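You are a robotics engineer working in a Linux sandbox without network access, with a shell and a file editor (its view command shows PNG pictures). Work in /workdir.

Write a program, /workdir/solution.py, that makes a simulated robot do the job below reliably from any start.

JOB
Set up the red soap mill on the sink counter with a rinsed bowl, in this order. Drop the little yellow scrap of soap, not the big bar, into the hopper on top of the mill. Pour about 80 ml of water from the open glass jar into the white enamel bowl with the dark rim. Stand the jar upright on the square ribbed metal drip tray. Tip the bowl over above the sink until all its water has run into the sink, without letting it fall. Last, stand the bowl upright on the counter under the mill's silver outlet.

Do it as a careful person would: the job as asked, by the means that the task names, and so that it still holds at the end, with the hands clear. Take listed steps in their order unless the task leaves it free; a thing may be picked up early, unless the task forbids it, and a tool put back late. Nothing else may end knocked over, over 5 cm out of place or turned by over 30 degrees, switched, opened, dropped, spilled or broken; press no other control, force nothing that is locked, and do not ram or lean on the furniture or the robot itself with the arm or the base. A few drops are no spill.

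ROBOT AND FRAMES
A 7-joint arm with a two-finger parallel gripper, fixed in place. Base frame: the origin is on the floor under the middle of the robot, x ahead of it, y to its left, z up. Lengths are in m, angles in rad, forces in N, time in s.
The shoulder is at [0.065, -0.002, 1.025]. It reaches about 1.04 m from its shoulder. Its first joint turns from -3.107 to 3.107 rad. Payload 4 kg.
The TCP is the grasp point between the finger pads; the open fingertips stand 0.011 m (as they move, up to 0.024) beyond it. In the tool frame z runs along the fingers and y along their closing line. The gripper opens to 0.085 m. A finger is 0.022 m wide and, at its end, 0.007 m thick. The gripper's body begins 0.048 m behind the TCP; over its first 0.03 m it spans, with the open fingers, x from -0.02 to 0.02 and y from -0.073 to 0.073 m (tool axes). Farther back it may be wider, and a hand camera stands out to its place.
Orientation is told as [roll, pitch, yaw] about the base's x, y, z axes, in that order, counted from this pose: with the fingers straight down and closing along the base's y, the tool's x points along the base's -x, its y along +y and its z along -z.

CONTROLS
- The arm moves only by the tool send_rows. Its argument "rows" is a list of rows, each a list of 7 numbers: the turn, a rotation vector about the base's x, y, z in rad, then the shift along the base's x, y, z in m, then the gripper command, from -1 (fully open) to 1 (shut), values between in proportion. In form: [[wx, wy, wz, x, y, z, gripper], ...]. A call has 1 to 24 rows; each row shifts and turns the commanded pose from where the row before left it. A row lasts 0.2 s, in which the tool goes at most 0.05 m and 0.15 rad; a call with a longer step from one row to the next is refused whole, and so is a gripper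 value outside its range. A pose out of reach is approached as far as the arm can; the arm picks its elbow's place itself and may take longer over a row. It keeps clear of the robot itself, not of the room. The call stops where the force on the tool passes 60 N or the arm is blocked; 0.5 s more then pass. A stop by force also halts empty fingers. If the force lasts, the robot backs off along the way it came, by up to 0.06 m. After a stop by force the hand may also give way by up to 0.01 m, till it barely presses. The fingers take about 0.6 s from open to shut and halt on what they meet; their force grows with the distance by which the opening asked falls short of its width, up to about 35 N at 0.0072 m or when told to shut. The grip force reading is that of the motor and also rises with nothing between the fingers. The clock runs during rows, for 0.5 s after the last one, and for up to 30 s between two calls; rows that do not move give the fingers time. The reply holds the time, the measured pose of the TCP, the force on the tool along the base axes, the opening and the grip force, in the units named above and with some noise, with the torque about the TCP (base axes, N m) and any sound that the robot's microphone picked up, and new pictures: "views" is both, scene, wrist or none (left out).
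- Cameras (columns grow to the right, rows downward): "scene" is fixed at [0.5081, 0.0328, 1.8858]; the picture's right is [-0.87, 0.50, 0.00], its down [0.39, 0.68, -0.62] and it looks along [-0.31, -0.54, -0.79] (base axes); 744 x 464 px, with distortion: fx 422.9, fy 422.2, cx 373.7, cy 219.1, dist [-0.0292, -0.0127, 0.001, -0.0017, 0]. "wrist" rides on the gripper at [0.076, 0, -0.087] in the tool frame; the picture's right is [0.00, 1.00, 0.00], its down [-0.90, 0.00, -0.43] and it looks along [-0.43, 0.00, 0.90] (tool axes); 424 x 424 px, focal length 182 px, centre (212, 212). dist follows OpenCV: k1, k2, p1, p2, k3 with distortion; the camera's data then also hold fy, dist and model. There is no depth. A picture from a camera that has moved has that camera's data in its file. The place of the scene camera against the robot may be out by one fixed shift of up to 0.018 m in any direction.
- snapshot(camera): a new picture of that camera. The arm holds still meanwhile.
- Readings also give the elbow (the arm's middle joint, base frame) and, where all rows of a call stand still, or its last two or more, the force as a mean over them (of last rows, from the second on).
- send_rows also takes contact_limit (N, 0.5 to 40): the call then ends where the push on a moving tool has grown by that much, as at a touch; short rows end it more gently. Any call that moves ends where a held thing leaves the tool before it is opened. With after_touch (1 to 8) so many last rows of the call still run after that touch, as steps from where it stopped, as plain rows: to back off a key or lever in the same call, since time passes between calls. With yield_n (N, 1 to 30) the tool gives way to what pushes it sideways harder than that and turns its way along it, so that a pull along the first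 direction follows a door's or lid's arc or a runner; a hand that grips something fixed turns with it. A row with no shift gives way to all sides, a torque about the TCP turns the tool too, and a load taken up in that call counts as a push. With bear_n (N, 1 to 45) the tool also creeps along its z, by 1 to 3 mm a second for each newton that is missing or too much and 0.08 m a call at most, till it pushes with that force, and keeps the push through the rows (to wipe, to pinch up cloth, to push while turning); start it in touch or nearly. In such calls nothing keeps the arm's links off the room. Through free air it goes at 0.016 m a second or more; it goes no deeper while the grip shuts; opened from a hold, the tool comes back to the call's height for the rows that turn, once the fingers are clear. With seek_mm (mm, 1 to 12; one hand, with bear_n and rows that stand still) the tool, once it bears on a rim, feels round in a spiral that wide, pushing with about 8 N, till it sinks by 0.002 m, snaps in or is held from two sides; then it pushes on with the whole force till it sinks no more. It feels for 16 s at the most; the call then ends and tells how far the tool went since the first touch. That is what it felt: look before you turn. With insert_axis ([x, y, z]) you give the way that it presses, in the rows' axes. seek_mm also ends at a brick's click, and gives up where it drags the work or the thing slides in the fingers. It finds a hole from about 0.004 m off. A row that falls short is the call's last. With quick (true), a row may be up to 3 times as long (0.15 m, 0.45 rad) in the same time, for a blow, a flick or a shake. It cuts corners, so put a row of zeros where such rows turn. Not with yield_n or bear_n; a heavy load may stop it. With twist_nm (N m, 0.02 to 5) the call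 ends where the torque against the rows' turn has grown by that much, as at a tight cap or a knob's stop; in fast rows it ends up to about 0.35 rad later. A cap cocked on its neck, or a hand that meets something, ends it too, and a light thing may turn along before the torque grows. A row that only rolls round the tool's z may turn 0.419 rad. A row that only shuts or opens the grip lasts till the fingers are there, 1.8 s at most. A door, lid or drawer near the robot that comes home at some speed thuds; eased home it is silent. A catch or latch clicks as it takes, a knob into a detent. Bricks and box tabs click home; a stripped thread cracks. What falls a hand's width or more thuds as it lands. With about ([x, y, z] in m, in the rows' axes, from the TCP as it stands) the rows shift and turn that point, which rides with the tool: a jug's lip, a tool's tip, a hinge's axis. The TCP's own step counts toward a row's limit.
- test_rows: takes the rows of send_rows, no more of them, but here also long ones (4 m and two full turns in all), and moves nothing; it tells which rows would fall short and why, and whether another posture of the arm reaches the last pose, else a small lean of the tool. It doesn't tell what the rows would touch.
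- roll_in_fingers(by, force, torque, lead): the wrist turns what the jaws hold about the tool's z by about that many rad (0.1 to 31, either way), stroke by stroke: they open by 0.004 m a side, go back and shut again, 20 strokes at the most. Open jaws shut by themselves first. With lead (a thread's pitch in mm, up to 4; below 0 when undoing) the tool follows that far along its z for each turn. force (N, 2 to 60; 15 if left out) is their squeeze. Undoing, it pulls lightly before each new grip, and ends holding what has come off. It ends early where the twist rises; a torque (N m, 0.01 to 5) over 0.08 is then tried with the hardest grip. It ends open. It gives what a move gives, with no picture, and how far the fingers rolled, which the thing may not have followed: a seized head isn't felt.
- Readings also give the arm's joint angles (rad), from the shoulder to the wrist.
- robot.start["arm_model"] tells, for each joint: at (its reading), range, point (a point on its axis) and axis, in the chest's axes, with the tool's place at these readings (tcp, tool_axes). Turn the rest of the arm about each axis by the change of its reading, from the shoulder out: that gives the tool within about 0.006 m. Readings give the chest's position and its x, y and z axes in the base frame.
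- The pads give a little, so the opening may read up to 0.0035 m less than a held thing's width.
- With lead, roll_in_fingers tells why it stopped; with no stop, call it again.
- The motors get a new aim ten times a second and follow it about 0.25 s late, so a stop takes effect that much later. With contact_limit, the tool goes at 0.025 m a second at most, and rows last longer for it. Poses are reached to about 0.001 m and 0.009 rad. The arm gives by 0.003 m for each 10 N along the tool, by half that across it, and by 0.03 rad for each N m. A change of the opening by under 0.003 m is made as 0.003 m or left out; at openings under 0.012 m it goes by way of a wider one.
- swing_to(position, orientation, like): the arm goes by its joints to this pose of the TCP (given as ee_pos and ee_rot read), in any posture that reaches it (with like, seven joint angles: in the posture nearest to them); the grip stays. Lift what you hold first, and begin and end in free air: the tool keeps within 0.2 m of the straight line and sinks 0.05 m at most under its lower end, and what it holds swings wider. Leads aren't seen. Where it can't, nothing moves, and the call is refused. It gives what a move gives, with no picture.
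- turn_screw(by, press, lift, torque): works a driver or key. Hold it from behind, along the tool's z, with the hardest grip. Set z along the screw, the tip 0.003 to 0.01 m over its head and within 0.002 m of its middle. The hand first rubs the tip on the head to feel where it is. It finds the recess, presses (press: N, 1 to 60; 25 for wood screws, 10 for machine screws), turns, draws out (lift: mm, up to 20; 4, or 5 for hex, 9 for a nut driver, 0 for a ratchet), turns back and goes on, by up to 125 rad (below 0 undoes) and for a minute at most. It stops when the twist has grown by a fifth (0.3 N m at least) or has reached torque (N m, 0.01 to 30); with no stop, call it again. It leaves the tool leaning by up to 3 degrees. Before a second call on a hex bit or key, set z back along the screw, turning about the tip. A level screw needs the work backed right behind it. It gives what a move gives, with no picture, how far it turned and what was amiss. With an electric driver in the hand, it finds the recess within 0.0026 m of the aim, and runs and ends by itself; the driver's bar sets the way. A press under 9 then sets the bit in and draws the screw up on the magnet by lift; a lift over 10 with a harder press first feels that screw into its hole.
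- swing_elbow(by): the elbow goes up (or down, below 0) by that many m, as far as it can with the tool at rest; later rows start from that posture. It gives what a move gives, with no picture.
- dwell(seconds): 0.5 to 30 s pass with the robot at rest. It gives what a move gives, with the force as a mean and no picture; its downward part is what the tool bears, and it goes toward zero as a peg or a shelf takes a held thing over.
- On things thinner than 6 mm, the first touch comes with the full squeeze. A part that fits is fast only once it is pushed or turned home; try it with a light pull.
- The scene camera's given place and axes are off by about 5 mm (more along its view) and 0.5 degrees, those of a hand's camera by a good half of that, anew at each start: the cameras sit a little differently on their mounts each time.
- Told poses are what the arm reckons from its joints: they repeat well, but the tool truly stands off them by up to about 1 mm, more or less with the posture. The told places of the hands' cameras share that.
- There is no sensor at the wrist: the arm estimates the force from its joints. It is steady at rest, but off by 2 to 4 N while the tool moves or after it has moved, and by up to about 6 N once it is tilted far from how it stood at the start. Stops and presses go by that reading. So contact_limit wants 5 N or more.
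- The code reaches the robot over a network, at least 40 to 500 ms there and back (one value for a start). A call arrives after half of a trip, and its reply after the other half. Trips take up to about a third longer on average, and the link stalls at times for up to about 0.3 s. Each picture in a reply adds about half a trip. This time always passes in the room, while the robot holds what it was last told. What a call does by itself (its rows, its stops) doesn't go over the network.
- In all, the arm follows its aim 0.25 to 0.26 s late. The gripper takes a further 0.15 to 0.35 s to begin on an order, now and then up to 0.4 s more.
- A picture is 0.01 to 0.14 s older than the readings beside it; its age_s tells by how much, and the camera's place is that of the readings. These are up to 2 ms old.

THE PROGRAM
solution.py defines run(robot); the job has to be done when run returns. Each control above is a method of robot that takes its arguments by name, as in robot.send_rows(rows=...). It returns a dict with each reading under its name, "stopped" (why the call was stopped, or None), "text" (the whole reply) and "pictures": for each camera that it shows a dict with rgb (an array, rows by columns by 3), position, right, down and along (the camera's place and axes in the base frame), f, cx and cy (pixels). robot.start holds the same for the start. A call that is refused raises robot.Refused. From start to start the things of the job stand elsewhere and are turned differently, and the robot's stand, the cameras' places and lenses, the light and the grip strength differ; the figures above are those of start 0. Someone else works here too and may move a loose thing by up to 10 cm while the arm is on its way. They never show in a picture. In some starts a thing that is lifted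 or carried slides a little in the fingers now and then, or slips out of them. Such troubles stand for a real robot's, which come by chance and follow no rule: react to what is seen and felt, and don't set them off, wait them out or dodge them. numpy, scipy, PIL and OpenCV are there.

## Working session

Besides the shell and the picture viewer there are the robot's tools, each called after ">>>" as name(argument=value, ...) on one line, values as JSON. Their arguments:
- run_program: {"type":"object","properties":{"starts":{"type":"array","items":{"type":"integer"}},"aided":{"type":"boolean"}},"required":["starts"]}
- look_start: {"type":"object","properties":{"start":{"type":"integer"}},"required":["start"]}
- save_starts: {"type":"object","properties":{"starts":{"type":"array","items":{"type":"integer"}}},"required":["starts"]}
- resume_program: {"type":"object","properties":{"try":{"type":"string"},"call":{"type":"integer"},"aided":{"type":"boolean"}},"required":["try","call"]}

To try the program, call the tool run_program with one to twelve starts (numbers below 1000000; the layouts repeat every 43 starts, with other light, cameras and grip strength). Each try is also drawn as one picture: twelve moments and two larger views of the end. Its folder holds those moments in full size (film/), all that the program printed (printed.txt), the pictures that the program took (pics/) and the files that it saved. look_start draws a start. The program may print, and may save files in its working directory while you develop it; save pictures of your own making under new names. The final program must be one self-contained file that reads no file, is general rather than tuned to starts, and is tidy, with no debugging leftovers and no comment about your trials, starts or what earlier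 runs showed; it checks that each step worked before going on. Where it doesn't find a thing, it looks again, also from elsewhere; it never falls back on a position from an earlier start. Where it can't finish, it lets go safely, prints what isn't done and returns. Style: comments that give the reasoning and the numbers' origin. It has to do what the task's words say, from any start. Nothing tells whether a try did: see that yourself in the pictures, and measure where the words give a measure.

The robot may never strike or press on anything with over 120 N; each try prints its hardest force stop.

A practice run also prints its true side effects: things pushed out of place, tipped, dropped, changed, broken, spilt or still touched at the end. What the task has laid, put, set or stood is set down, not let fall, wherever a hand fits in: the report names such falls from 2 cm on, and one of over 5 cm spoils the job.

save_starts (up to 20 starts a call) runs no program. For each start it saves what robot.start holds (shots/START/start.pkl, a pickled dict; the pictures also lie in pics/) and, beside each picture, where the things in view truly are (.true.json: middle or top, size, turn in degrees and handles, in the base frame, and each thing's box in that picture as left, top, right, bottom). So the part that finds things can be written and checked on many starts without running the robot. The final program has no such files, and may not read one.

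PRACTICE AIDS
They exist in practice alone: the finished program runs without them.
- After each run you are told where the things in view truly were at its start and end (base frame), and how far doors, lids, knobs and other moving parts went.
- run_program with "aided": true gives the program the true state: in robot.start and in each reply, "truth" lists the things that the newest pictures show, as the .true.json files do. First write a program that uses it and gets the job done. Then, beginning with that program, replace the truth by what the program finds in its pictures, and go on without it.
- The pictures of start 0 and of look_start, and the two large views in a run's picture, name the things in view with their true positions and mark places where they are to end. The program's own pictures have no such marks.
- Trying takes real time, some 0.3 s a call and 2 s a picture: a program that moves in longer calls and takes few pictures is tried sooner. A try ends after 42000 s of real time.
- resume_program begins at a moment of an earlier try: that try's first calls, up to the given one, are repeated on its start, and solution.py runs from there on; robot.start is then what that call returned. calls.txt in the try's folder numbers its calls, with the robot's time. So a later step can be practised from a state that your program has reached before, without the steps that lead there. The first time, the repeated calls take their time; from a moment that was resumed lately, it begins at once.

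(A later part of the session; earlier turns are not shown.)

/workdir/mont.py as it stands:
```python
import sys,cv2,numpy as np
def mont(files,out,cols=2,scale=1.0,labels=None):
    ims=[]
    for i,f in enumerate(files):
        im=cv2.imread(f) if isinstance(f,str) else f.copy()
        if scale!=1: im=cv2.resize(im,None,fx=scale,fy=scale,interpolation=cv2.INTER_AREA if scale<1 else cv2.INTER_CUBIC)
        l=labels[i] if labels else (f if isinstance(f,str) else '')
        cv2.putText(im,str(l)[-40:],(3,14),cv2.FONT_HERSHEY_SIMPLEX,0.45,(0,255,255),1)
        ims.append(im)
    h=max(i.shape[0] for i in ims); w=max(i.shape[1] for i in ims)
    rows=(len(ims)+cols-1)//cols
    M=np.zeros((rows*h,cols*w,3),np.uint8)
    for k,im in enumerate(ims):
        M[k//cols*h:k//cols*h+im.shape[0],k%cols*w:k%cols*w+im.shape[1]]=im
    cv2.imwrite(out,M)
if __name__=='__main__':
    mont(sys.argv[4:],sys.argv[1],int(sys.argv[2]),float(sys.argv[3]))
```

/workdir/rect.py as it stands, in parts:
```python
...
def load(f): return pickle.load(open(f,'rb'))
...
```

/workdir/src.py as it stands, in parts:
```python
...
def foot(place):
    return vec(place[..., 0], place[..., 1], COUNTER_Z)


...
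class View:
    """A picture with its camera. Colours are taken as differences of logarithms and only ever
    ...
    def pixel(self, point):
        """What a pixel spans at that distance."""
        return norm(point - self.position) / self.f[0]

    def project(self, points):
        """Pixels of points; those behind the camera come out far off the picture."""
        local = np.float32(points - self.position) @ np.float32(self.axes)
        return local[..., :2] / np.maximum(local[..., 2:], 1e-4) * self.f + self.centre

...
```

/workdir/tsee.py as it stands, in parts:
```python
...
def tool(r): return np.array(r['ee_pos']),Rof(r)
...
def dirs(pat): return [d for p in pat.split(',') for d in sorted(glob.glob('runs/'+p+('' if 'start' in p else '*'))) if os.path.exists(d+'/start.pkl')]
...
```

>>> run_program(starts=[187,173,127,128,129,131,132,133,134,135,136,137])

```text
start 187: the program ran to its end; ended at 232 s after 120 calls; force stops 0; side effects: none; picture: runs/022_start187/film.png
truly, at the start (base frame, m): soap end middle [0.546, -0.267, 0.916], turned 55.0 degrees; soap mill hopper top [0.53, -0.5, 1.086], turned -90.0 degrees; glass jar middle [0.433, -0.364, 0.996], turned 87.0 degrees; enamel bowl middle [0.612, -0.152, 0.94], turned 175.0 degrees; drip tray top [0.76, -0.315, 0.911], turned -180.0 degrees; sink bowl middle [0.696, 0.22, 0.752], turned -90.0 degrees; mill catch spot top [0.53, -0.412, 0.91], turned -180.0 degrees
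truly, at the end (base frame, m): soap end middle [0.523, -0.496, 1.091], turned -91.0 degrees; soap mill hopper top [0.53, -0.5, 1.086], turned -90.0 degrees; glass jar middle [0.761, -0.314, 1.0], turned 87.0 degrees; enamel bowl middle [0.53, -0.412, 0.94], turned 127.0 degrees; drip tray top [0.76, -0.315, 0.911], turned 180.0 degrees; sink bowl middle [0.696, 0.22, 0.752], turned -90.0 degrees; mill catch spot top [0.53, -0.412, 0.91], turned -180.0 degrees; soap mill crank middle [0.53, -0.517, 1.045], turned to 0.0 degrees (shut 0.0, open 360.0); soap mill pusher middle [0.67, -0.47, 0.951], turned -90.0 degrees; ribbed drip tray middle [0.76, -0.315, 0.916], turned 180.0 degrees; top wash counter drawer middle [0.627, -0.509, 0.787], slid to 0.0 (shut 0.0, open 0.475); iron water filter tap middle [0.83, -0.291, 1.229], turned to 0.0 degrees (shut 0.0, open 90.0); conditioner dispenser plunger middle [0.835, -0.51, 1.178], slid to -0.0 (shut 0.0, open 0.022); laundry soap bar middle [0.93, -0.185, 0.927], turned -90.0 degrees; second wash counter drawer middle [0.627, -0.509, 0.641], slid to 0.0 (shut 0.0, open 0.475)
truly, parts that move: iron water filter tap turns from 0 (shut) to 90 (open) degrees: 0 at the start, 0 to 0 on the way, 0 at the end; soap mill crank turns from 0 (shut) to 360 (open) degrees: -0 at the start, -0 to -0 on the way, 0 at the end; conditioner dispenser plunger slides from 0 (shut) to 22 (open) mm: -0 at the start, -0 to -0 on the way, -0 at the end; top wash counter drawer slides from 0 (shut) to 475 (open) mm: 0 at the start, 0 to 0 on the way, 0 at the end; detergent dispenser plunger slides from 0 (shut) to 22 (open) mm: -0 at the start, -0 to -0 on the way, -0 at the end; second wash counter drawer slides from 0 (shut) to 475 (open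) mm: 0 at the start, 0 to 0 on the way, 0 at the end; tap spout turns from 0 (shut) to 60 (open) degrees: 0 at the start, 0 to 0 on the way, 0 at the end; tap lever turns from 0 (shut) to 40 (open) degrees: -0 at the start, -0 to -0 on the way, -0 at the end
  level 67.5 call 57
  goal 38.8 tilt 88.6
  level 41.3 call 68
Poured about 73 ml.
  slid bowl call 95 [ 3.4  0.3 -1. ] [-1.4 -1.2  0. ]
All steps are done.
calls 120 pictures 49 t 231.1 cpu 45

start 173: the program ran to its end; ended at 262 s after 128 calls; force stops 0; side effects: none; picture: runs/022_start173/film.png
truly, at the start (base frame, m): soap end middle [0.429, -0.427, 0.916], turned 17.0 degrees; glass jar middle [0.546, -0.29, 0.996], turned 133.0 degrees; enamel bowl middle [0.534, -0.092, 0.94], turned 1.0 degrees; drip tray top [0.76, -0.255, 0.911], turned -180.0 degrees; sink bowl middle [0.696, 0.27, 0.752], turned -90.0 degrees; mill catch spot top [0.53, -0.362, 0.91], turned -180.0 degrees
truly, at the end (base frame, m): soap end middle [0.537, -0.454, 1.091], turned 90.0 degrees; glass jar middle [0.76, -0.251, 1.0], turned -137.0 degrees; enamel bowl middle [0.531, -0.362, 0.94], turned -48.0 degrees; drip tray top [0.76, -0.255, 0.911], turned -180.0 degrees; sink bowl middle [0.696, 0.27, 0.752], turned -90.0 degrees; mill catch spot top [0.53, -0.362, 0.91], turned -180.0 degrees; soap mill crank middle [0.53, -0.467, 1.045], turned to 0.0 degrees (shut 0.0, open 360.0); soap mill pusher middle [0.67, -0.42, 0.951], turned -90.0 degrees; ribbed drip tray middle [0.76, -0.255, 0.916], turned -180.0 degrees; top wash counter drawer middle [0.627, -0.459, 0.787], slid to 0.0 (shut 0.0, open 0.475); iron water filter tap middle [0.83, -0.241, 1.229], turned to 0.0 degrees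 (shut 0.0, open 90.0); conditioner dispenser plunger middle [0.835, -0.46, 1.178], slid to -0.0 (shut 0.0, open 0.022); laundry soap bar middle [0.93, -0.125, 0.927], turned -90.0 degrees; second wash counter drawer middle [0.627, -0.459, 0.641], slid to 0.0 (shut 0.0, open 0.475)
truly, parts that move: soap mill crank turns from 0 (shut) to 360 (open) degrees: -0 at the start, -0 to -0 on the way, 0 at the end; iron water filter tap turns from 0 (shut) to 90 (open) degrees: 0 at the start, 0 to 0 on the way, 0 at the end; conditioner dispenser plunger slides from 0 (shut) to 22 (open) mm: -0 at the start, -0 to -0 on the way, -0 at the end; top wash counter drawer slides from 0 (shut) to 475 (open) mm: 0 at the start, 0 to 0 on the way, 0 at the end; detergent dispenser plunger slides from 0 (shut) to 22 (open) mm: -0 at the start, -0 to -0 on the way, -0 at the end; second wash counter drawer slides from 0 (shut) to 475 (open) mm: 0 at the start, 0 to 0 on the way, 0 at the end; tap lever turns from 0 (shut) to 40 (open) degrees: -0 at the start, -0 to -0 on the way, -0 at the end; tap spout turns from 0 (shut) to 60 (open) degrees: 0 at the start, 0 to 0 on the way, 0 at the end
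  level 67.0 call 63
  goal 38.3 tilt 88.7
  level 34.3 call 75
Poured about 91 ml.
  slid bowl call 102 [ 2.2 -1.1 -1.8] [-0.8 -2.8 -0. ]
All steps are done.
calls 128 pictures 49 t 261.3 cpu 45

start 127: the program ran to its end; ended at 296 s after 150 calls; force stops 0; side effects: none; picture: runs/022_start127/film.png
truly, at the start (base frame, m): soap end middle [0.221, -0.788, 0.916], turned 39.0 degrees; soap mill hopper top [0.057, -0.764, 1.086], turned -135.0 degrees; glass jar middle [0.222, -0.682, 0.996], turned -146.0 degrees; enamel bowl middle [0.335, -0.615, 0.94], turned 147.0 degrees; drip tray top [0.412, -0.78, 0.911], turned 135.0 degrees; sink bowl middle [0.683, -0.372, 0.752], turned -135.0 degrees; mill catch spot top [0.119, -0.701, 0.91], turned 135.0 degrees
truly, at the end (base frame, m): soap end middle [0.056, -0.77, 1.098], turned 17.0 degrees; soap mill hopper top [0.057, -0.764, 1.086], turned -135.0 degrees; glass jar middle [0.411, -0.775, 1.0], turned -146.0 degrees; enamel bowl middle [0.118, -0.702, 0.94], turned 91.0 degrees; sink bowl middle [0.683, -0.372, 0.752], turned -135.0 degrees; mill catch spot top [0.119, -0.701, 0.91], turned 135.0 degrees; soap mill crank middle [0.045, -0.776, 1.045], turned to 0.0 degrees (shut 0.0, open 360.0); soap mill pusher middle [0.177, -0.841, 0.951], turned -135.0 degrees; ribbed drip tray middle [0.412, -0.78, 0.916], turned 135.0 degrees; top wash counter drawer middle [0.119, -0.838, 0.787], slid to 0.0 (shut 0.0, open 0.475); iron water filter tap middle [0.417, -0.828, 1.229], turned to 0.0 degrees (shut 0.0, open 90.0); conditioner dispenser plunger middle [0.265, -0.986, 1.178], slid to -0.0 (shut 0.0, open 0.022); dosing cup middle [-0.054, -0.992, 0.948], turned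 -135.0 degrees; second wash counter drawer middle [0.119, -0.838, 0.641], slid to 0.0 (shut 0.0, open 0.475)
truly, parts that move: tap spout turns from 0 (shut) to 60 (open) degrees: 0 at the start, 0 to 0 on the way, 0 at the end; iron water filter tap turns from 0 (shut) to 90 (open) degrees: 0 at the start, 0 to 0 on the way, 0 at the end; soap mill crank turns from 0 (shut) to 360 (open) degrees: -0 at the start, -0 to -0 on the way, 0 at the end; conditioner dispenser plunger slides from 0 (shut) to 22 (open) mm: -0 at the start, -0 to -0 on the way, -0 at the end; top wash counter drawer slides from 0 (shut) to 475 (open) mm: 0 at the start, 0 to 0 on the way, 0 at the end; second wash counter drawer slides from 0 (shut) to 475 (open) mm: 0 at the start, 0 to 0 on the way, 0 at the end; tap lever turns from 0 (shut) to 40 (open) degrees: -0 at the start, -0 to -0 on the way, -0 at the end; kettle switch turns from 0 (shut) to 14 (open) degrees: 0 at the start, 0 to 0 on the way, 0 at the end
  change at call 6 [('soap', 'new')]
  STOP 31 drop_soap>take>reach>with_room>set_down>glide>through>send stopped in row 8: the force on the tool changed by as much as was asked; the commanded pose now lies on the row's line, as far along as the tool got [-1.4, 2.0, 0.2]
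  slid soap call 49 [6.5 0.4 4.2] [-0.   3.5  0. ]
  level 59.0 call 85
  goal 30.3 tilt 90.7
  level 27.6 call 96
Poured about 88 ml.
  slid bowl call 126 [ 2.   0.9 -1.4] [-1.7 -2.3 -0. ]
All steps are done.
calls 150 pictures 60 t 294.6 cpu 57

start 128: the program ran to its end; ended at 241 s after 118 calls; force stops 0; side effects: none; picture: runs/022_start128/film.png
truly, at the start (base frame, m): soap end middle [0.568, -0.271, 0.916], turned 70.0 degrees; soap mill hopper top [0.48, -0.35, 1.086], turned -90.0 degrees; glass jar middle [0.623, -0.038, 0.996], turned 156.0 degrees; enamel bowl middle [0.417, 0.03, 0.94], turned -93.0 degrees; drip tray top [0.71, -0.18, 0.911], turned -180.0 degrees; sink bowl middle [0.646, 0.37, 0.752], turned -90.0 degrees; mill catch spot top [0.48, -0.262, 0.91], turned -180.0 degrees; soap mill pusher middle [0.62, -0.32, 0.951], turned -90.0 degrees; ribbed drip tray middle [0.71, -0.18, 0.916], turned -180.0 degrees; iron water filter tap middle [0.78, -0.141, 1.229], turned to 0.0 degrees (shut 0.0, open 90.0)
truly, at the end (base frame, m): glass jar middle [0.709, -0.185, 1.0], turned -160.0 degrees; enamel bowl middle [0.48, -0.262, 0.94], turned -144.0 degrees; drip tray top [0.71, -0.18, 0.911], turned 180.0 degrees; sink bowl middle [0.646, 0.37, 0.752], turned -90.0 degrees; mill catch spot top [0.48, -0.262, 0.91], turned -180.0 degrees; soap mill crank middle [0.48, -0.367, 1.045], turned to 0.0 degrees (shut 0.0, open 360.0); soap mill pusher middle [0.62, -0.32, 0.951], turned -90.0 degrees; ribbed drip tray middle [0.71, -0.18, 0.916], turned 180.0 degrees; iron water filter tap middle [0.78, -0.141, 1.229], turned to 0.0 degrees (shut 0.0, open 90.0); conditioner dispenser plunger middle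 [0.785, -0.36, 1.178], slid to -0.0 (shut 0.0, open 0.022); laundry soap bar middle [0.88, -0.05, 0.927], turned -90.0 degrees
truly, parts that move: iron water filter tap turns from 0 (shut) to 90 (open) degrees: 0 at the start, 0 to 0 on the way, 0 at the end; conditioner dispenser plunger slides from 0 (shut) to 22 (open) mm: -0 at the start, -0 to -0 on the way, -0 at the end; detergent dispenser plunger slides from 0 (shut) to 22 (open) mm: -0 at the start, -0 to -0 on the way, -0 at the end; soap mill crank turns from 0 (shut) to 360 (open) degrees: -0 at the start, -0 to -0 on the way, 0 at the end; tap spout turns from 0 (shut) to 60 (open) degrees: 0 at the start, 0 to 0 on the way, 0 at the end; tap lever turns from 0 (shut) to 40 (open) degrees: -0 at the start, -0 to -0 on the way, -0 at the end; kettle switch turns from 0 (shut) to 14 (open) degrees: 0 at the start, 0 to 0 on the way, 0 at the end
  slid soap call 20 [ 3.  -0.2  3. ] [ 0.   1.5 -0. ]
  level 73.0 call 56
  goal 44.3 tilt 87.2
  level 46.6 call 65
Poured about 74 ml.
  slid bowl call 94 [ 3.4  0.6 -0.7] [-1.  -0.8 -0. ]
All steps are done.
calls 118 pictures 49 t 239.4 cpu 44

start 129: the program ran to its end; ended at 263 s after 128 calls; force stops 0; side effects: none; picture: runs/022_start129/film.png
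truly, at the start (base frame, m): soap end middle [0.053, -0.52, 0.916], turned -152.0 degrees; soap mill hopper top [0.021, -0.658, 1.086], turned -135.0 degrees; glass jar middle [0.078, -0.427, 0.996], turned 126.0 degrees; enamel bowl middle [0.33, -0.429, 0.94], turned -37.0 degrees; drip tray top [0.383, -0.68, 0.911], turned 135.0 degrees; sink bowl middle [0.648, -0.266, 0.752], turned -135.0 degrees; mill catch spot top [0.083, -0.595, 0.91], turned 135.0 degrees
truly, at the end (base frame, m): soap end middle [0.022, -0.663, 1.091], turned 35.0 degrees; soap mill hopper top [0.021, -0.658, 1.086], turned -135.0 degrees; glass jar middle [0.383, -0.681, 1.0], turned 157.0 degrees; enamel bowl middle [0.082, -0.595, 0.94], turned -92.0 degrees; drip tray top [0.383, -0.68, 0.911], turned 135.0 degrees; sink bowl middle [0.648, -0.266, 0.752], turned -135.0 degrees; mill catch spot top [0.083, -0.595, 0.91], turned 135.0 degrees; soap mill crank middle [0.009, -0.67, 1.045], turned to 0.0 degrees (shut 0.0, open 360.0); soap mill pusher middle [0.141, -0.735, 0.951], turned -135.0 degrees; ribbed drip tray middle [0.383, -0.68, 0.916], turned 135.0 degrees; top wash counter drawer middle [0.083, -0.732, 0.787], slid to 0.0 (shut 0.0, open 0.475); iron water filter tap middle [0.381, -0.722, 1.229], turned to 0.0 degrees (shut 0.0, open 90.0); conditioner dispenser plunger middle [0.23, -0.88, 1.178], slid to -0.0 (shut 0.0, open 0.022); dosing cup middle [-0.083, -0.892, 0.948], turned -135.0 degrees; second wash counter drawer middle [0.083, -0.732, 0.641], slid to 0.0 (shut 0.0, open 0.475)
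truly, parts that move: iron water filter tap turns from 0 (shut) to 90 (open) degrees: 0 at the start, 0 to 0 on the way, 0 at the end; soap mill crank turns from 0 (shut) to 360 (open) degrees: -0 at the start, -0 to -0 on the way, 0 at the end; conditioner dispenser plunger slides from 0 (shut) to 22 (open) mm: -0 at the start, -0 to -0 on the way, -0 at the end; top wash counter drawer slides from 0 (shut) to 475 (open) mm: 0 at the start, 0 to 0 on the way, 0 at the end; detergent dispenser plunger slides from 0 (shut) to 22 (open) mm: -0 at the start, -0 to -0 on the way, -0 at the end; second wash counter drawer slides from 0 (shut) to 475 (open) mm: 0 at the start, 0 to 0 on the way, 0 at the end; tap spout turns from 0 (shut) to 60 (open) degrees: 0 at the start, 0 to 0 on the way, 0 at the end; tap lever turns from 0 (shut) to 40 (open) degrees: -0 at the start, -0 to -0 on the way, -0 at the end
  level 55.8 call 62
  goal 27.1 tilt 91.5
  level 27.1 call 74
Poured about 80 ml.
  slid bowl call 103 [ 3.2 -0.1 -2.8] [-0.7 -1.8  0. ]
  STOP 124 stand_bowl>set_down>glide>through>send stopped in row 8: the force on the tool changed by as much as was asked; the commanded pose now lies on the row's line, as far along as the tool got [2.4, -0.1, 1.5]
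All steps are done.
calls 128 pictures 49 t 262.4 cpu 54

start 131: the program ran to its end; ended at 244 s after 122 calls; force stops 0; side effects: none; picture: runs/022_start131/film.png
truly, at the start (base frame, m): soap end middle [0.667, -0.098, 0.916], turned -158.0 degrees; soap mill hopper top [0.693, -0.014, 1.086], turned -45.0 degrees; glass jar middle [0.586, -0.016, 0.996], turned -135.0 degrees; enamel bowl middle [0.576, 0.192, 0.94], turned 56.0 degrees; drip tray top [0.668, 0.337, 0.911], turned -135.0 degrees; sink bowl middle [0.302, 0.613, 0.752], turned -45.0 degrees; soap mill crank middle [0.705, -0.026, 1.045], turned to -0.0 degrees (shut 0.0, open 360.0); soap mill pusher middle [0.771, 0.106, 0.951], turned -45.0 degrees; dosing cup middle [0.88, -0.13, 0.948], turned -45.0 degrees
truly, at the end (base frame, m): soap end middle [0.693, -0.021, 1.091], turned 135.0 degrees; soap mill hopper top [0.693, -0.014, 1.086], turned -45.0 degrees; glass jar middle [0.664, 0.334, 1.0], turned -165.0 degrees; enamel bowl middle [0.632, 0.05, 0.94], turned 31.0 degrees; sink bowl middle [0.302, 0.613, 0.752], turned -45.0 degrees; mill catch spot top [0.631, 0.048, 0.91], turned -135.0 degrees; soap mill crank middle [0.705, -0.026, 1.045], turned to 0.0 degrees (shut 0.0, open 360.0); soap mill pusher middle [0.771, 0.106, 0.951], turned -45.0 degrees; ribbed drip tray middle [0.668, 0.337, 0.916], turned -135.0 degrees; top wash counter drawer middle [0.767, 0.048, 0.787], slid to 0.0 (shut 0.0, open 0.475); iron water filter tap middle [0.757, 0.346, 1.229], turned to 0.0 degrees (shut 0.0, open 90.0); conditioner dispenser plunger middle [0.916, 0.194, 1.178], slid to -0.0 (shut 0.0, open 0.022); dosing cup middle [0.88, -0.13, 0.948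], turned -45.0 degrees; second wash counter drawer middle [0.767, 0.048, 0.641], slid to 0.0 (shut 0.0, open 0.475); laundry soap bar middle [0.696, 0.549, 0.927], turned -45.0 degrees
truly, parts that move: soap mill crank turns from 0 (shut) to 360 (open) degrees: -0 at the start, -0 to -0 on the way, 0 at the end; iron water filter tap turns from 0 (shut) to 90 (open) degrees: 0 at the start, 0 to 0 on the way, 0 at the end; conditioner dispenser plunger slides from 0 (shut) to 22 (open) mm: -0 at the start, -0 to -0 on the way, -0 at the end; top wash counter drawer slides from 0 (shut) to 475 (open) mm: 0 at the start, 0 to 0 on the way, 0 at the end; detergent dispenser plunger slides from 0 (shut) to 22 (open) mm: -0 at the start, -0 to -0 on the way, -0 at the end; second wash counter drawer slides from 0 (shut) to 475 (open) mm: 0 at the start, 0 to 0 on the way, 0 at the end; tap lever turns from 0 (shut) to 40 (open) degrees: -0 at the start, -0 to -0 on the way, -0 at the end; tap spout turns from 0 (shut) to 60 (open) degrees: 0 at the start, 0 to 0 on the way, 0 at the end
  change at call 5 [('room', 7), ('soap', 'new')]
  level 60.5 call 58
  goal 31.8 tilt 90.3
  level 34.3 call 67
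Poured about 73 ml.
  change at call 84 [('tray', 6)]
  slid bowl call 98 [ 1.9 -0.3 -0.1] [-1.3 -2.2 -0.1]
All steps are done.
calls 122 pictures 51 t 243.2 cpu 65

start 132: the program ran to its end; ended at 225 s after 120 calls; force stops 0; side effects: none; picture: runs/022_start132/film.png
truly, at the start (base frame, m): soap end middle [0.088, -0.557, 0.916], turned 42.0 degrees; soap mill hopper top [-0.014, -0.764, 1.086], turned -135.0 degrees; glass jar middle [0.044, -0.668, 0.996], turned 40.0 degrees; enamel bowl middle [0.309, -0.514, 0.94], turned 134.0 degrees; drip tray top [0.291, -0.73, 0.911], turned 135.0 degrees; sink bowl middle [0.613, -0.372, 0.752], turned -135.0 degrees; mill catch spot top [0.048, -0.701, 0.91], turned 135.0 degrees; sponge middle [0.727, 0.049, 0.926]; sponge middle [0.8, 0.121, 0.926]; kettle switch middle [0.895, -0.1, 0.948], turned to 0.0 degrees (shut 0.0, open 14.0)
truly, at the end (base frame, m): soap end middle [-0.021, -0.761, 1.091], turned -131.0 degrees; soap mill hopper top [-0.014, -0.764, 1.086], turned -135.0 degrees; glass jar middle [0.293, -0.731, 1.0], turned 99.0 degrees; enamel bowl middle [0.047, -0.702, 0.94], turned 79.0 degrees; drip tray top [0.291, -0.73, 0.911], turned 135.0 degrees; sink bowl middle [0.613, -0.372, 0.752], turned -135.0 degrees; mill catch spot top [0.048, -0.701, 0.91], turned 135.0 degrees; soap mill crank middle [-0.026, -0.776, 1.045], turned to 0.0 degrees (shut 0.0, open 360.0); soap mill pusher middle [0.106, -0.841, 0.951], turned -135.0 degrees; ribbed drip tray middle [0.291, -0.73, 0.916], turned 135.0 degrees; top wash counter drawer middle [0.048, -0.838, 0.787], slid to 0.0 (shut 0.0, open 0.475); iron water filter tap middle [0.346, -0.828, 1.229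], turned to 0.0 degrees (shut 0.0, open 90.0); conditioner dispenser plunger middle [0.194, -0.986, 1.178], slid to -0.0 (shut 0.0, open 0.022); laundry soap bar middle [0.503, -0.758, 0.927], turned -135.0 degrees; dosing cup middle [-0.175, -0.942, 0.948], turned -135.0 degrees; second wash counter drawer middle [0.048, -0.838, 0.641], slid to 0.0 (shut 0.0, open 0.475)
truly, parts that move: kettle switch turns from 0 (shut) to 14 (open) degrees: 0 at the start, 0 to 0 on the way, 0 at the end; tap spout turns from 0 (shut) to 60 (open) degrees: 0 at the start, 0 to 0 on the way, 0 at the end; tap lever turns from 0 (shut) to 40 (open) degrees: -0 at the start, -0 to -0 on the way, -0 at the end; iron water filter tap turns from 0 (shut) to 90 (open) degrees: 0 at the start, 0 to 0 on the way, 0 at the end; soap mill crank turns from 0 (shut) to 360 (open) degrees: -0 at the start, -0 to -0 on the way, 0 at the end; conditioner dispenser plunger slides from 0 (shut) to 22 (open) mm: -0 at the start, -0 to -0 on the way, -0 at the end; top wash counter drawer slides from 0 (shut) to 475 (open) mm: 0 at the start, 0 to 0 on the way, 0 at the end; detergent dispenser plunger slides from 0 (shut) to 22 (open) mm: -0 at the start, -0 to -0 on the way, -0 at the end
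  level 70.5 call 56
  goal 41.8 tilt 87.8
  level 43.1 call 67
Poured about 77 ml.
  change at call 79 [('tray', 6)]
  slid bowl call 95 [ 3.6  0.6 -0.9] [-1.6 -1.1 -0. ]
All steps are done.
calls 120 pictures 49 t 225.0 cpu 50

start 133: the program ran to its end; ended at 287 s after 133 calls; force stops 0; side effects: none; picture: runs/022_start133/film.png
truly, at the start (base frame, m): soap end middle [0.531, 0.165, 0.916], turned -16.0 degrees; soap mill hopper top [0.728, 0.092, 1.086], turned -45.0 degrees; glass jar middle [0.683, 0.216, 0.996], turned -124.0 degrees; enamel bowl middle [0.52, 0.347, 0.94], turned -60.0 degrees; drip tray top [0.748, 0.397, 0.911], turned -135.0 degrees; sink bowl middle [0.337, 0.719, 0.752], turned -45.0 degrees; mill catch spot top [0.666, 0.154, 0.91], turned -135.0 degrees
truly, at the end (base frame, m): soap end middle [0.737, 0.094, 1.091], turned -45.0 degrees; glass jar middle [0.707, 0.394, 1.0], turned -95.0 degrees; enamel bowl middle [0.666, 0.155, 0.94], turned -87.0 degrees; drip tray top [0.748, 0.397, 0.911], turned -135.0 degrees; sink bowl middle [0.337, 0.719, 0.752], turned -45.0 degrees; mill catch spot top [0.666, 0.154, 0.91], turned -135.0 degrees; soap mill crank middle [0.74, 0.08, 1.045], turned to 0.0 degrees (shut 0.0, open 360.0); soap mill pusher middle [0.806, 0.212, 0.951], turned -45.0 degrees; ribbed drip tray middle [0.748, 0.397, 0.916], turned -135.0 degrees; top wash counter drawer middle [0.803, 0.154, 0.787], slid to 0.0 (shut 0.0, open 0.475); iron water filter tap middle [0.793, 0.452, 1.229], turned to 0.0 degrees (shut 0.0, open 90.0); conditioner dispenser plunger middle [0.951, 0.301, 1.178], slid to -0.0 (shut 0.0, open 0.022); laundry soap bar middle [0.776, 0.61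, 0.927], turned -45.0 degrees; second wash counter drawer middle [0.803, 0.154, 0.641], slid to 0.0 (shut 0.0, open 0.475)
truly, parts that move: iron water filter tap turns from 0 (shut) to 90 (open) degrees: 0 at the start, 0 to 0 on the way, 0 at the end; conditioner dispenser plunger slides from 0 (shut) to 22 (open) mm: -0 at the start, -0 to -0 on the way, -0 at the end; top wash counter drawer slides from 0 (shut) to 475 (open) mm: 0 at the start, 0 to 0 on the way, 0 at the end; detergent dispenser plunger slides from 0 (shut) to 22 (open) mm: -0 at the start, -0 to -0 on the way, -0 at the end; soap mill crank turns from 0 (shut) to 360 (open) degrees: -0 at the start, -0 to -0 on the way, 0 at the end; second wash counter drawer slides from 0 (shut) to 475 (open) mm: 0 at the start, 0 to 0 on the way, 0 at the end; tap spout turns from 0 (shut) to 60 (open) degrees: 0 at the start, 0 to 0 on the way, 0 at the end; tap lever turns from 0 (shut) to 40 (open) degrees: -0 at the start, -0 to -0 on the way, -0 at the end
  REFUSED 35 swing_to >reach>swing>swing>swing_along it found no way there; nothing moved [ 0.81  0.6   0.34  0.65 -0.34  0.58 -0.39] [ 0.9   0.73  0.32  0.64 -0.76  0.14 -0.06]
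  level 62.0 call 64
  goal 33.3 tilt 89.9
  level 29.8 call 75
Poured about 90 ml.
  change at call 94 [('jar', 5)]
  slid bowl call 108 [ 2.8 -0.1 -1.8] [-1.  -1.9  0. ]
All steps are done.
calls 133 pictures 51 t 285.6 cpu 63

start 134: the program ran to its end; ended at 216 s after 124 calls; force stops 0; side effects: none; picture: runs/022_start134/film.png
truly, at the start (base frame, m): soap end middle [0.234, -0.531, 0.916], turned 159.0 degrees; soap mill hopper top [0.057, -0.693, 1.086], turned -135.0 degrees; glass jar middle [0.088, -0.581, 0.996], turned -71.0 degrees; enamel bowl middle [0.311, -0.375, 0.94], turned -43.0 degrees; drip tray top [0.349, -0.646, 0.911], turned 135.0 degrees; sink bowl middle [0.683, -0.302, 0.752], turned -135.0 degrees; mill catch spot top [0.119, -0.631, 0.91], turned 135.0 degrees
truly, at the end (base frame, m): soap end middle [0.045, -0.693, 1.091], turned 45.0 degrees; soap mill hopper top [0.057, -0.693, 1.086], turned -135.0 degrees; glass jar middle [0.352, -0.647, 1.0], turned -55.0 degrees; enamel bowl middle [0.118, -0.631, 0.94], turned -77.0 degrees; drip tray top [0.349, -0.646, 0.911], turned 135.0 degrees; sink bowl middle [0.683, -0.302, 0.752], turned -135.0 degrees; mill catch spot top [0.119, -0.631, 0.91], turned 135.0 degrees; soap mill crank middle [0.045, -0.705, 1.045], turned to -0.0 degrees (shut 0.0, open 360.0); soap mill pusher middle [0.177, -0.771, 0.951], turned -135.0 degrees; ribbed drip tray middle [0.349, -0.646, 0.916], turned 135.0 degrees; top wash counter drawer middle [0.119, -0.767, 0.787], slid to 0.0 (shut 0.0, open 0.475); iron water filter tap middle [0.417, -0.757, 1.229], turned to 0.0 degrees (shut 0.0, open 90.0); conditioner dispenser plunger middle [0.265,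 -0.916, 1.178], slid to -0.0 (shut 0.0, open 0.022); laundry soap bar middle [0.561, -0.675, 0.927], turned -135.0 degrees; dosing cup middle [-0.117, -0.858, 0.948], turned -135.0 degrees; second wash counter drawer middle [0.119, -0.767, 0.641], slid to 0.0 (shut 0.0, open 0.475)
truly, parts that move: tap spout turns from 0 (shut) to 60 (open) degrees: 0 at the start, 0 to 0 on the way, 0 at the end; soap mill crank turns from 0 (shut) to 360 (open) degrees: -0 at the start, -0 to -0 on the way, -0 at the end; iron water filter tap turns from 0 (shut) to 90 (open) degrees: 0 at the start, 0 to 0 on the way, 0 at the end; conditioner dispenser plunger slides from 0 (shut) to 22 (open) mm: -0 at the start, -0 to -0 on the way, -0 at the end; top wash counter drawer slides from 0 (shut) to 475 (open) mm: 0 at the start, 0 to 0 on the way, 0 at the end; detergent dispenser plunger slides from 0 (shut) to 22 (open) mm: -0 at the start, -0 to -0 on the way, -0 at the end; second wash counter drawer slides from 0 (shut) to 475 (open) mm: 0 at the start, 0 to 0 on the way, 0 at the end; tap lever turns from 0 (shut) to 40 (open) degrees: -0 at the start, -0 to -0 on the way, -0 at the end
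  level 67.5 call 59
  goal 38.8 tilt 88.6
  level 38.8 call 70
Poured about 80 ml.
  slid bowl call 98 [ 3.4  0.7 -2. ] [-1.1 -1.8 -0. ]
All steps are done.
calls 124 pictures 49 t 216.1 cpu 49

start 135: the program ran to its end; ended at 263 s after 144 calls; force stops 0; side effects: none; picture: runs/022_start135/film.png
truly, at the start (base frame, m): soap end middle [0.518, 0.168, 0.916], turned 47.0 degrees; soap mill hopper top [0.658, -0.049, 1.086], turned -45.0 degrees; glass jar middle [0.676, 0.04, 0.996], turned -44.0 degrees; enamel bowl middle [0.393, 0.081, 0.94], turned -158.0 degrees; drip tray top [0.677, 0.256, 0.911], turned -135.0 degrees; sink bowl middle [0.266, 0.577, 0.752], turned -45.0 degrees; mill catch spot top [0.595, 0.013, 0.91], turned -135.0 degrees; soap mill crank middle [0.67, -0.061, 1.045], turned to -0.0 degrees (shut 0.0, open 360.0); soap mill pusher middle [0.735, 0.071, 0.951], turned -45.0 degrees; top wash counter drawer middle [0.732, 0.013, 0.787], slid to 0.0 (shut 0.0, open 0.475)
truly, at the end (base frame, m): glass jar middle [0.656, 0.238, 1.0], turned -29.0 degrees; enamel bowl middle [0.594, 0.014, 0.94], turned -121.0 degrees; drip tray top [0.677, 0.256, 0.911], turned -135.0 degrees; sink bowl middle [0.266, 0.577, 0.752], turned -45.0 degrees; mill catch spot top [0.595, 0.013, 0.91], turned -135.0 degrees; soap mill pusher middle [0.735, 0.071, 0.951], turned -45.0 degrees; ribbed drip tray middle [0.677, 0.256, 0.916], turned -135.0 degrees; iron water filter tap middle [0.722, 0.311, 1.229], turned to 0.0 degrees (shut 0.0, open 90.0); conditioner dispenser plunger middle [0.88, 0.159, 1.178], slid to -0.0 (shut 0.0, open 0.022)
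truly, parts that move: soap mill crank turns from 0 (shut) to 360 (open) degrees: -0 at the start, -0 to -0 on the way, 0 at the end; top wash counter drawer slides from 0 (shut) to 475 (open) mm: 0 at the start, 0 to 0 on the way, 0 at the end; iron water filter tap turns from 0 (shut) to 90 (open) degrees: 0 at the start, 0 to 0 on the way, 0 at the end; conditioner dispenser plunger slides from 0 (shut) to 22 (open) mm: -0 at the start, -0 to -0 on the way, -0 at the end; detergent dispenser plunger slides from 0 (shut) to 22 (open) mm: -0 at the start, -0 to -0 on the way, -0 at the end; tap lever turns from 0 (shut) to 40 (open) degrees: -0 at the start, -0 to -0 on the way, -0 at the end; tap spout turns from 0 (shut) to 60 (open) degrees: 0 at the start, 0 to 0 on the way, 0 at the end; kettle switch turns from 0 (shut) to 14 (open) degrees: 0 at the start, 0 to 0 on the way, 0 at the end
  unseen in hand jar call 47
  level 69.3 call 82
  goal 40.6 tilt 88.1
  level 39.1 call 91
Poured about 84 ml.
  slid bowl call 120 [-5.6  1.3  0.7] [-2.4 -0.3 -0.1]
All steps are done.
calls 144 pictures 60 t 262.4 cpu 62

start 136: the program ran to its end; ended at 228 s after 129 calls; force stops 0; side effects: none; picture: runs/022_start136/film.png
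truly, at the start (base frame, m): soap end middle [0.811, -0.138, 0.916], turned -75.0 degrees; soap mill hopper top [0.764, -0.014, 1.086], turned -45.0 degrees; glass jar middle [0.62, 0.043, 0.996], turned 168.0 degrees; enamel bowl middle [0.539, 0.144, 0.94], turned -145.0 degrees; drip tray top [0.804, 0.271, 0.911], turned -135.0 degrees; sink bowl middle [0.372, 0.613, 0.752], turned -45.0 degrees; mill catch spot top [0.701, 0.048, 0.91], turned -135.0 degrees; soap mill crank middle [0.776, -0.026, 1.045], turned to -0.0 degrees (shut 0.0, open 360.0); soap mill pusher middle [0.841, 0.106, 0.951], turned -45.0 degrees; ribbed drip tray middle [0.804, 0.271, 0.916], turned -135.0 degrees; iron water filter tap middle [0.828, 0.346, 1.229], turned to 0.0 degrees (shut 0.0, open 90.0)
truly, at the end (base frame, m): glass jar middle [0.805, 0.271, 1.0], turned 138.0 degrees; enamel bowl middle [0.701, 0.047, 0.94], turned -150.0 degrees; drip tray top [0.804, 0.271, 0.911], turned -135.0 degrees; sink bowl middle [0.372, 0.613, 0.752], turned -45.0 degrees; mill catch spot top [0.701, 0.048, 0.91], turned -135.0 degrees; soap mill crank middle [0.776, -0.026, 1.045], turned to -0.0 degrees (shut 0.0, open 360.0); soap mill pusher middle [0.841, 0.106, 0.951], turned -45.0 degrees; ribbed drip tray middle [0.804, 0.271, 0.916], turned -135.0 degrees; iron water filter tap middle [0.828, 0.346, 1.229], turned to 0.0 degrees (shut 0.0, open 90.0); conditioner dispenser plunger middle [0.986, 0.194, 1.178], slid to -0.0 (shut 0.0, open 0.022); laundry soap bar middle [0.832, 0.483, 0.927], turned -45.0 degrees
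truly, parts that move: soap mill crank turns from 0 (shut) to 360 (open) degrees: -0 at the start, -0 to -0 on the way, -0 at the end; iron water filter tap turns from 0 (shut) to 90 (open) degrees: 0 at the start, 0 to 0 on the way, 0 at the end; conditioner dispenser plunger slides from 0 (shut) to 22 (open) mm: -0 at the start, -0 to -0 on the way, -0 at the end; detergent dispenser plunger slides from 0 (shut) to 22 (open) mm: -0 at the start, -0 to -0 on the way, -0 at the end; top wash counter drawer slides from 0 (shut) to 475 (open) mm: 0 at the start, 0 to 0 on the way, 0 at the end; second wash counter drawer slides from 0 (shut) to 475 (open) mm: 0 at the start, 0 to 0 on the way, 0 at the end; tap spout turns from 0 (shut) to 60 (open) degrees: 0 at the start, 0 to 0 on the way, 0 at the end; tap lever turns from 0 (shut) to 40 (open) degrees: -0 at the start, -0 to -0 on the way, -0 at the end
  change at call 7 [('bowl', 'new')]
  change at call 12 [('soap', 'new')]
  level 66.5 call 63
  goal 37.8 tilt 88.8
  level 37.8 call 74
Poured about 80 ml.
  slid bowl call 104 [ 2.8 -0.6 -2. ] [-0.6 -1.8 -0.1]
All steps are done.
calls 129 pictures 51 t 227.7 cpu 54

start 137: the program ran to its end; ended at 247 s after 128 calls; force stops 0; side effects: none; picture: runs/022_start137/film.png
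truly, at the start (base frame, m): soap end middle [0.028, -0.588, 0.916], turned -177.0 degrees; soap mill hopper top [0.057, -0.693, 1.086], turned -135.0 degrees; glass jar middle [0.204, -0.38, 0.996], turned 175.0 degrees; enamel bowl middle [0.327, -0.477, 0.94], turned 89.0 degrees; drip tray top [0.415, -0.712, 0.911], turned 135.0 degrees; sink bowl middle [0.683, -0.302, 0.752], turned -135.0 degrees; mill catch spot top [0.119, -0.631, 0.91], turned 135.0 degrees
truly, at the end (base frame, m): soap end middle [0.062, -0.697, 1.091], turned -138.0 degrees; soap mill hopper top [0.057, -0.693, 1.086], turned -135.0 degrees; glass jar middle [0.416, -0.711, 1.0], turned -169.0 degrees; enamel bowl middle [0.119, -0.631, 0.94], turned 34.0 degrees; drip tray top [0.415, -0.712, 0.911], turned 135.0 degrees; sink bowl middle [0.683, -0.302, 0.752], turned -135.0 degrees; mill catch spot top [0.119, -0.631, 0.91], turned 135.0 degrees; soap mill crank middle [0.045, -0.705, 1.045], turned to 0.0 degrees (shut 0.0, open 360.0); soap mill pusher middle [0.177, -0.771, 0.951], turned -135.0 degrees; ribbed drip tray middle [0.415, -0.712, 0.916], turned 135.0 degrees; top wash counter drawer middle [0.119, -0.767, 0.787], slid to 0.0 (shut 0.0, open 0.475); iron water filter tap middle [0.417, -0.757, 1.229], turned to 0.0 degrees (shut 0.0, open 90.0); conditioner dispenser plunger middle [0.265, -0.916, 1.178], slid to -0.0 (shut 0.0, open 0.022); dosing cup middle [-0.052, -0.924, 0.948], turned -135.0 degrees; second wash counter drawer middle [0.119, -0.767, 0.641], slid to 0.0 (shut 0.0, open 0.475)
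truly, parts that move: tap spout turns from 0 (shut) to 60 (open) degrees: 0 at the start, 0 to 0 on the way, 0 at the end; soap mill crank turns from 0 (shut) to 360 (open) degrees: -0 at the start, -0 to -0 on the way, 0 at the end; iron water filter tap turns from 0 (shut) to 90 (open) degrees: 0 at the start, 0 to 0 on the way, 0 at the end; conditioner dispenser plunger slides from 0 (shut) to 22 (open) mm: -0 at the start, -0 to -0 on the way, -0 at the end; top wash counter drawer slides from 0 (shut) to 475 (open) mm: 0 at the start, 0 to 0 on the way, 0 at the end; second wash counter drawer slides from 0 (shut) to 475 (open) mm: 0 at the start, 0 to 0 on the way, 0 at the end; tap lever turns from 0 (shut) to 40 (open) degrees: -0 at the start, -0 to -0 on the way, -0 at the end; kettle switch turns from 0 (shut) to 14 (open) degrees: 0 at the start, 0 to 0 on the way, 0 at the end
  REFUSED 35 swing_to >reach>swing>swing>swing_along it found no way there; nothing moved [-1.21  0.55  0.03  0.59 -0.14  0.66 -1.1 ] [-0.98  0.55  0.02  0.92 -0.66  0.09 -0.67]
  level 74.8 call 64
  goal 46.1 tilt 86.7
  level 50.3 call 75
Poured about 68 ml.
All steps are done.
calls 128 pictures 49 t 246.2 cpu 52
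```

```bash
cd /workdir && export OMP_NUM_THREADS=1 OPENBLAS_NUM_THREADS=1
cat hop.py look.py; python3 hop.py 022,019 6 1.0 && cp v/a.png v/hop.png; ls v | head
```

```text
from tsee import *
import sys
ims=[];L=[]
for d in dirs(sys.argv[1]):
    V=[pickle.load(open(f,'rb')) for f in sorted(glob.glob(d+'/v*.pkl'))]
    for i,v in enumerate(V):
        if 'soap_in_hopper' in v['who']:
            j=max(k for k in range(i) if V[k]['cam']=='wrist')
            for u in (V[j],v):
                w=S.View(u,[],u['mounts']['wrist']); c=np.int32(w.project(S.vec(*u['places']['mill'][:2],S.HOPPER_Z))).clip(100,324)
                ims.append(np.ascontiguousarray(u['rgb'][c[1]-100:c[1]+100,c[0]-100:c[0]+100,::-1])); L.append(d[5:]+'/%d'%i)
mont(ims,'v/a.png',int(sys.argv[2]),float(sys.argv[3]),L)
"""key wrist views of runs: bowl before pick, bowl after tipping, end"""
import sys,glob,pickle,numpy as np,os
from mont import mont
ims=[];L=[]
for d in [d for p in sys.argv[1].split(',') for d in sorted(glob.glob('runs/'+p+('' if 'start' in p else '*')))]:
    V=[pickle.load(open(f,'rb')) for f in sorted(glob.glob(d+'/v*.pkl'))]
    W=[(i,v) for i,v in enumerate(V) if v['cam']=='wrist']
    for sel in ([x for x in W if x[1]['who'].startswith('tip_bowl>take>pick>')][:1],[x for x in W if x[1]['held']=='bowl' and x[1]['who'].startswith('tip_bowl')][-1:],W[-1:]):
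        for i,v in sel:
            im=v['rgb'][...,::-1].astype(float); ims.append(np.uint8(np.clip(im*200/np.percentile(im,85),0,255))); L.append('%s/%d'%(d[5:],i))
mont(ims,'v/a.png',int(sys.argv[2]),float(sys.argv[3]),L)
a.png
b.png
hop.png
tplan_all.txt
```

View /workdir/v/hop.png

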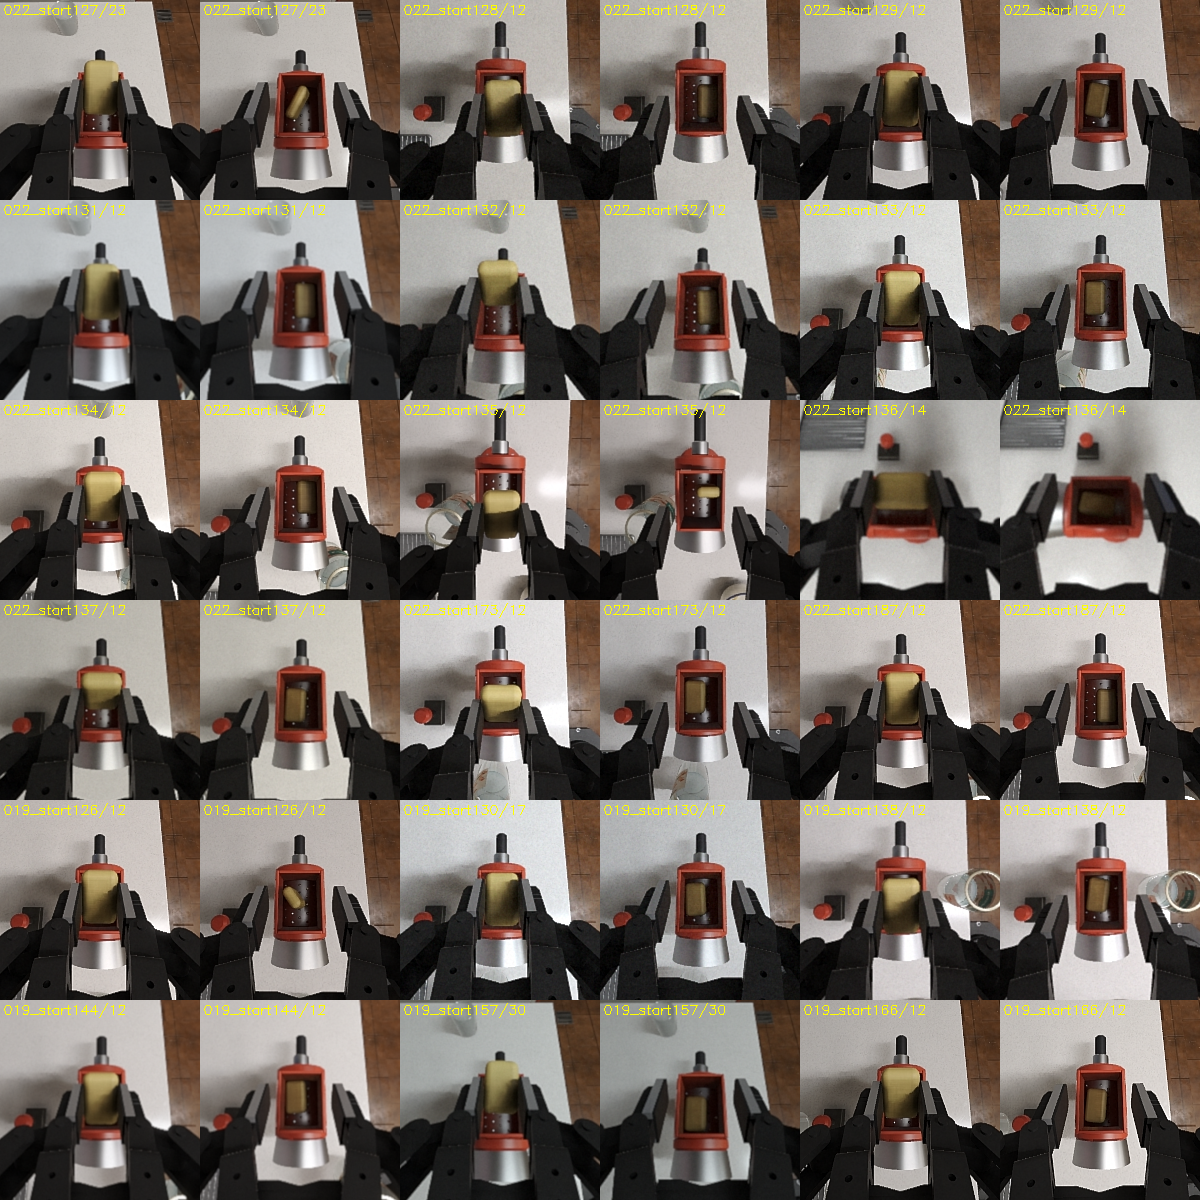

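```bash
cd /workdir && export OMP_NUM_THREADS=1 OPENBLAS_NUM_THREADS=1 && sed -i "s/startswith('tip_bowl>take>pick>')/startswith('tip_bowl>take>reach>look')/" look.py && python3 look.py 022 6 0.62
```

```text
(no output)
```

View /workdir/v/a.png

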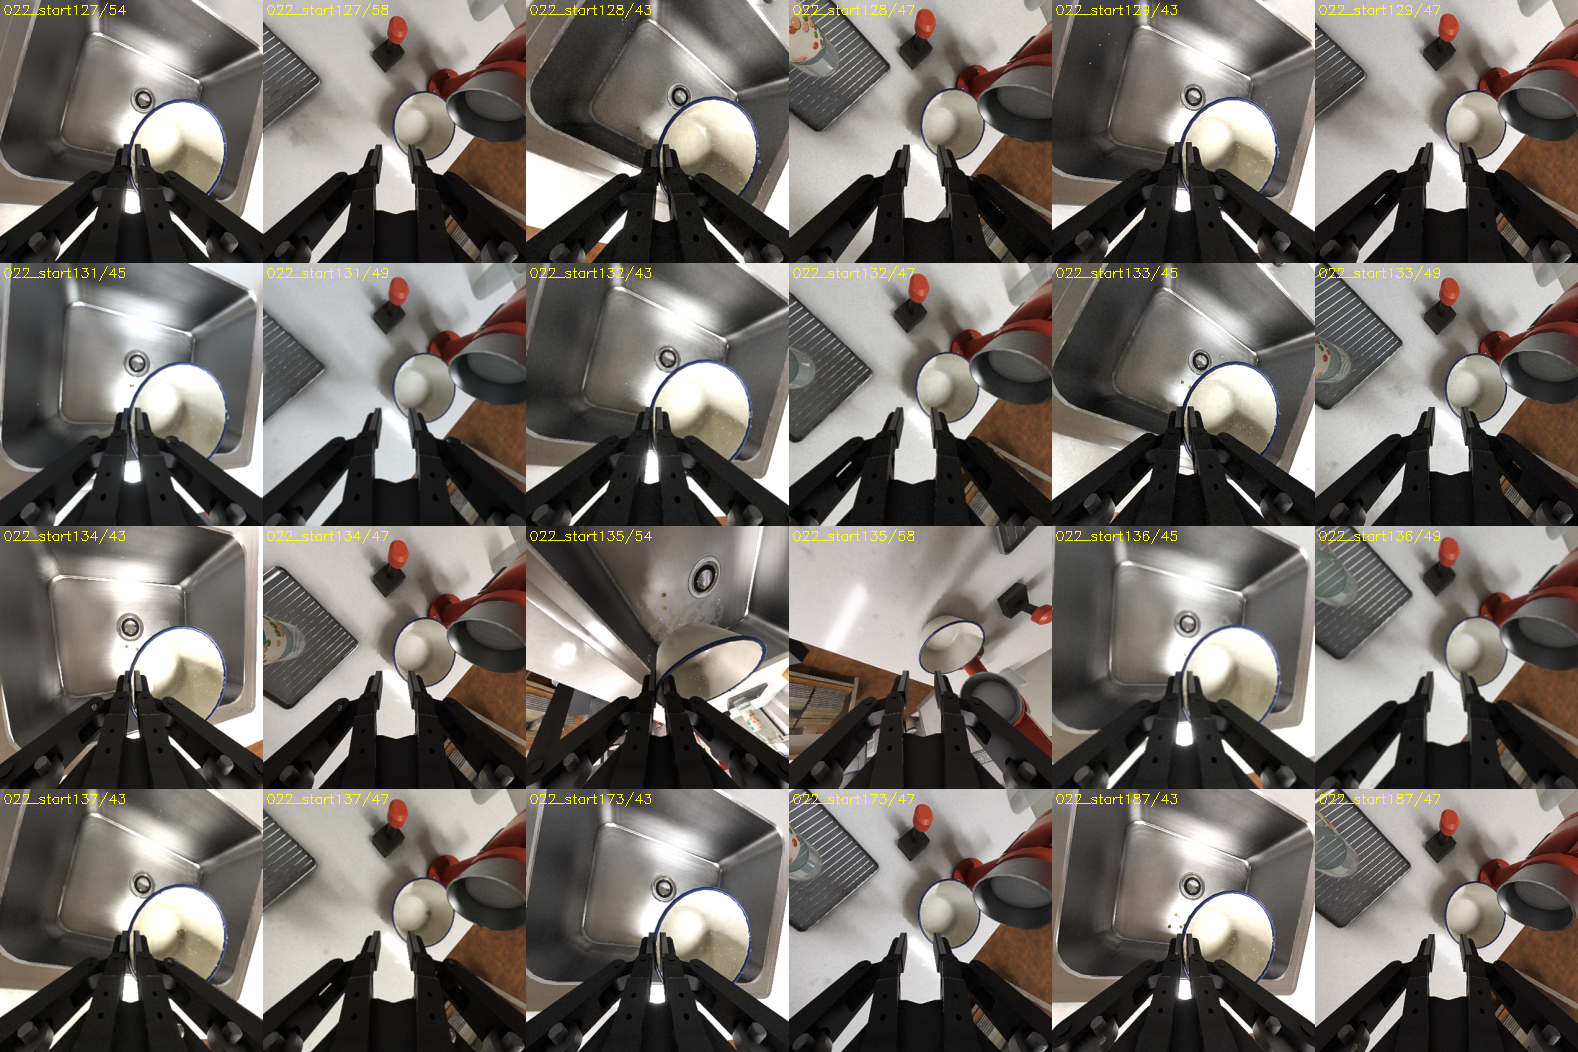

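```bash
cd /workdir && export OMP_NUM_THREADS=1 OPENBLAS_NUM_THREADS=1 && cat > tfl.py <<'EOF'
from tsee import *
import sys
ims=[];L=[]
for d in dirs(sys.argv[1]):
    V=[pickle.load(open(f,'rb')) for f in sorted(glob.glob(d+'/v*.pkl'))]
    for i,v in enumerate(V):
        if v['cam']!='wrist': continue
        w=S.View(v,[],v['mounts']['wrist']); p,R=tool(v['reading'])
        if v['held']=='bowl': P=p+R@v['hold'][0]
        elif 'bowl' in v['places']: P=S.foot(v['places']['bowl'])
        else: continue
        c=w.project(P+0.02*S.UP); r=0.075/w.pixel(P)
        if r<38 or (c<20).any() or (c>404).any(): continue
        ims.append(cv2.resize(cv2.getRectSubPix(np.ascontiguousarray(v['rgb'][...,::-1]),(int(2*r),int(2*r)),tuple(map(float,c))),(250,250),interpolation=cv2.INTER_CUBIC)); L.append('%d %s'%(i,v['who'][:9]))
mont(ims[-18:],'v/a.png',6,1.0,L[-18:])
EOF
python3 tfl.py 022_start137
```

```text
(no output)
```

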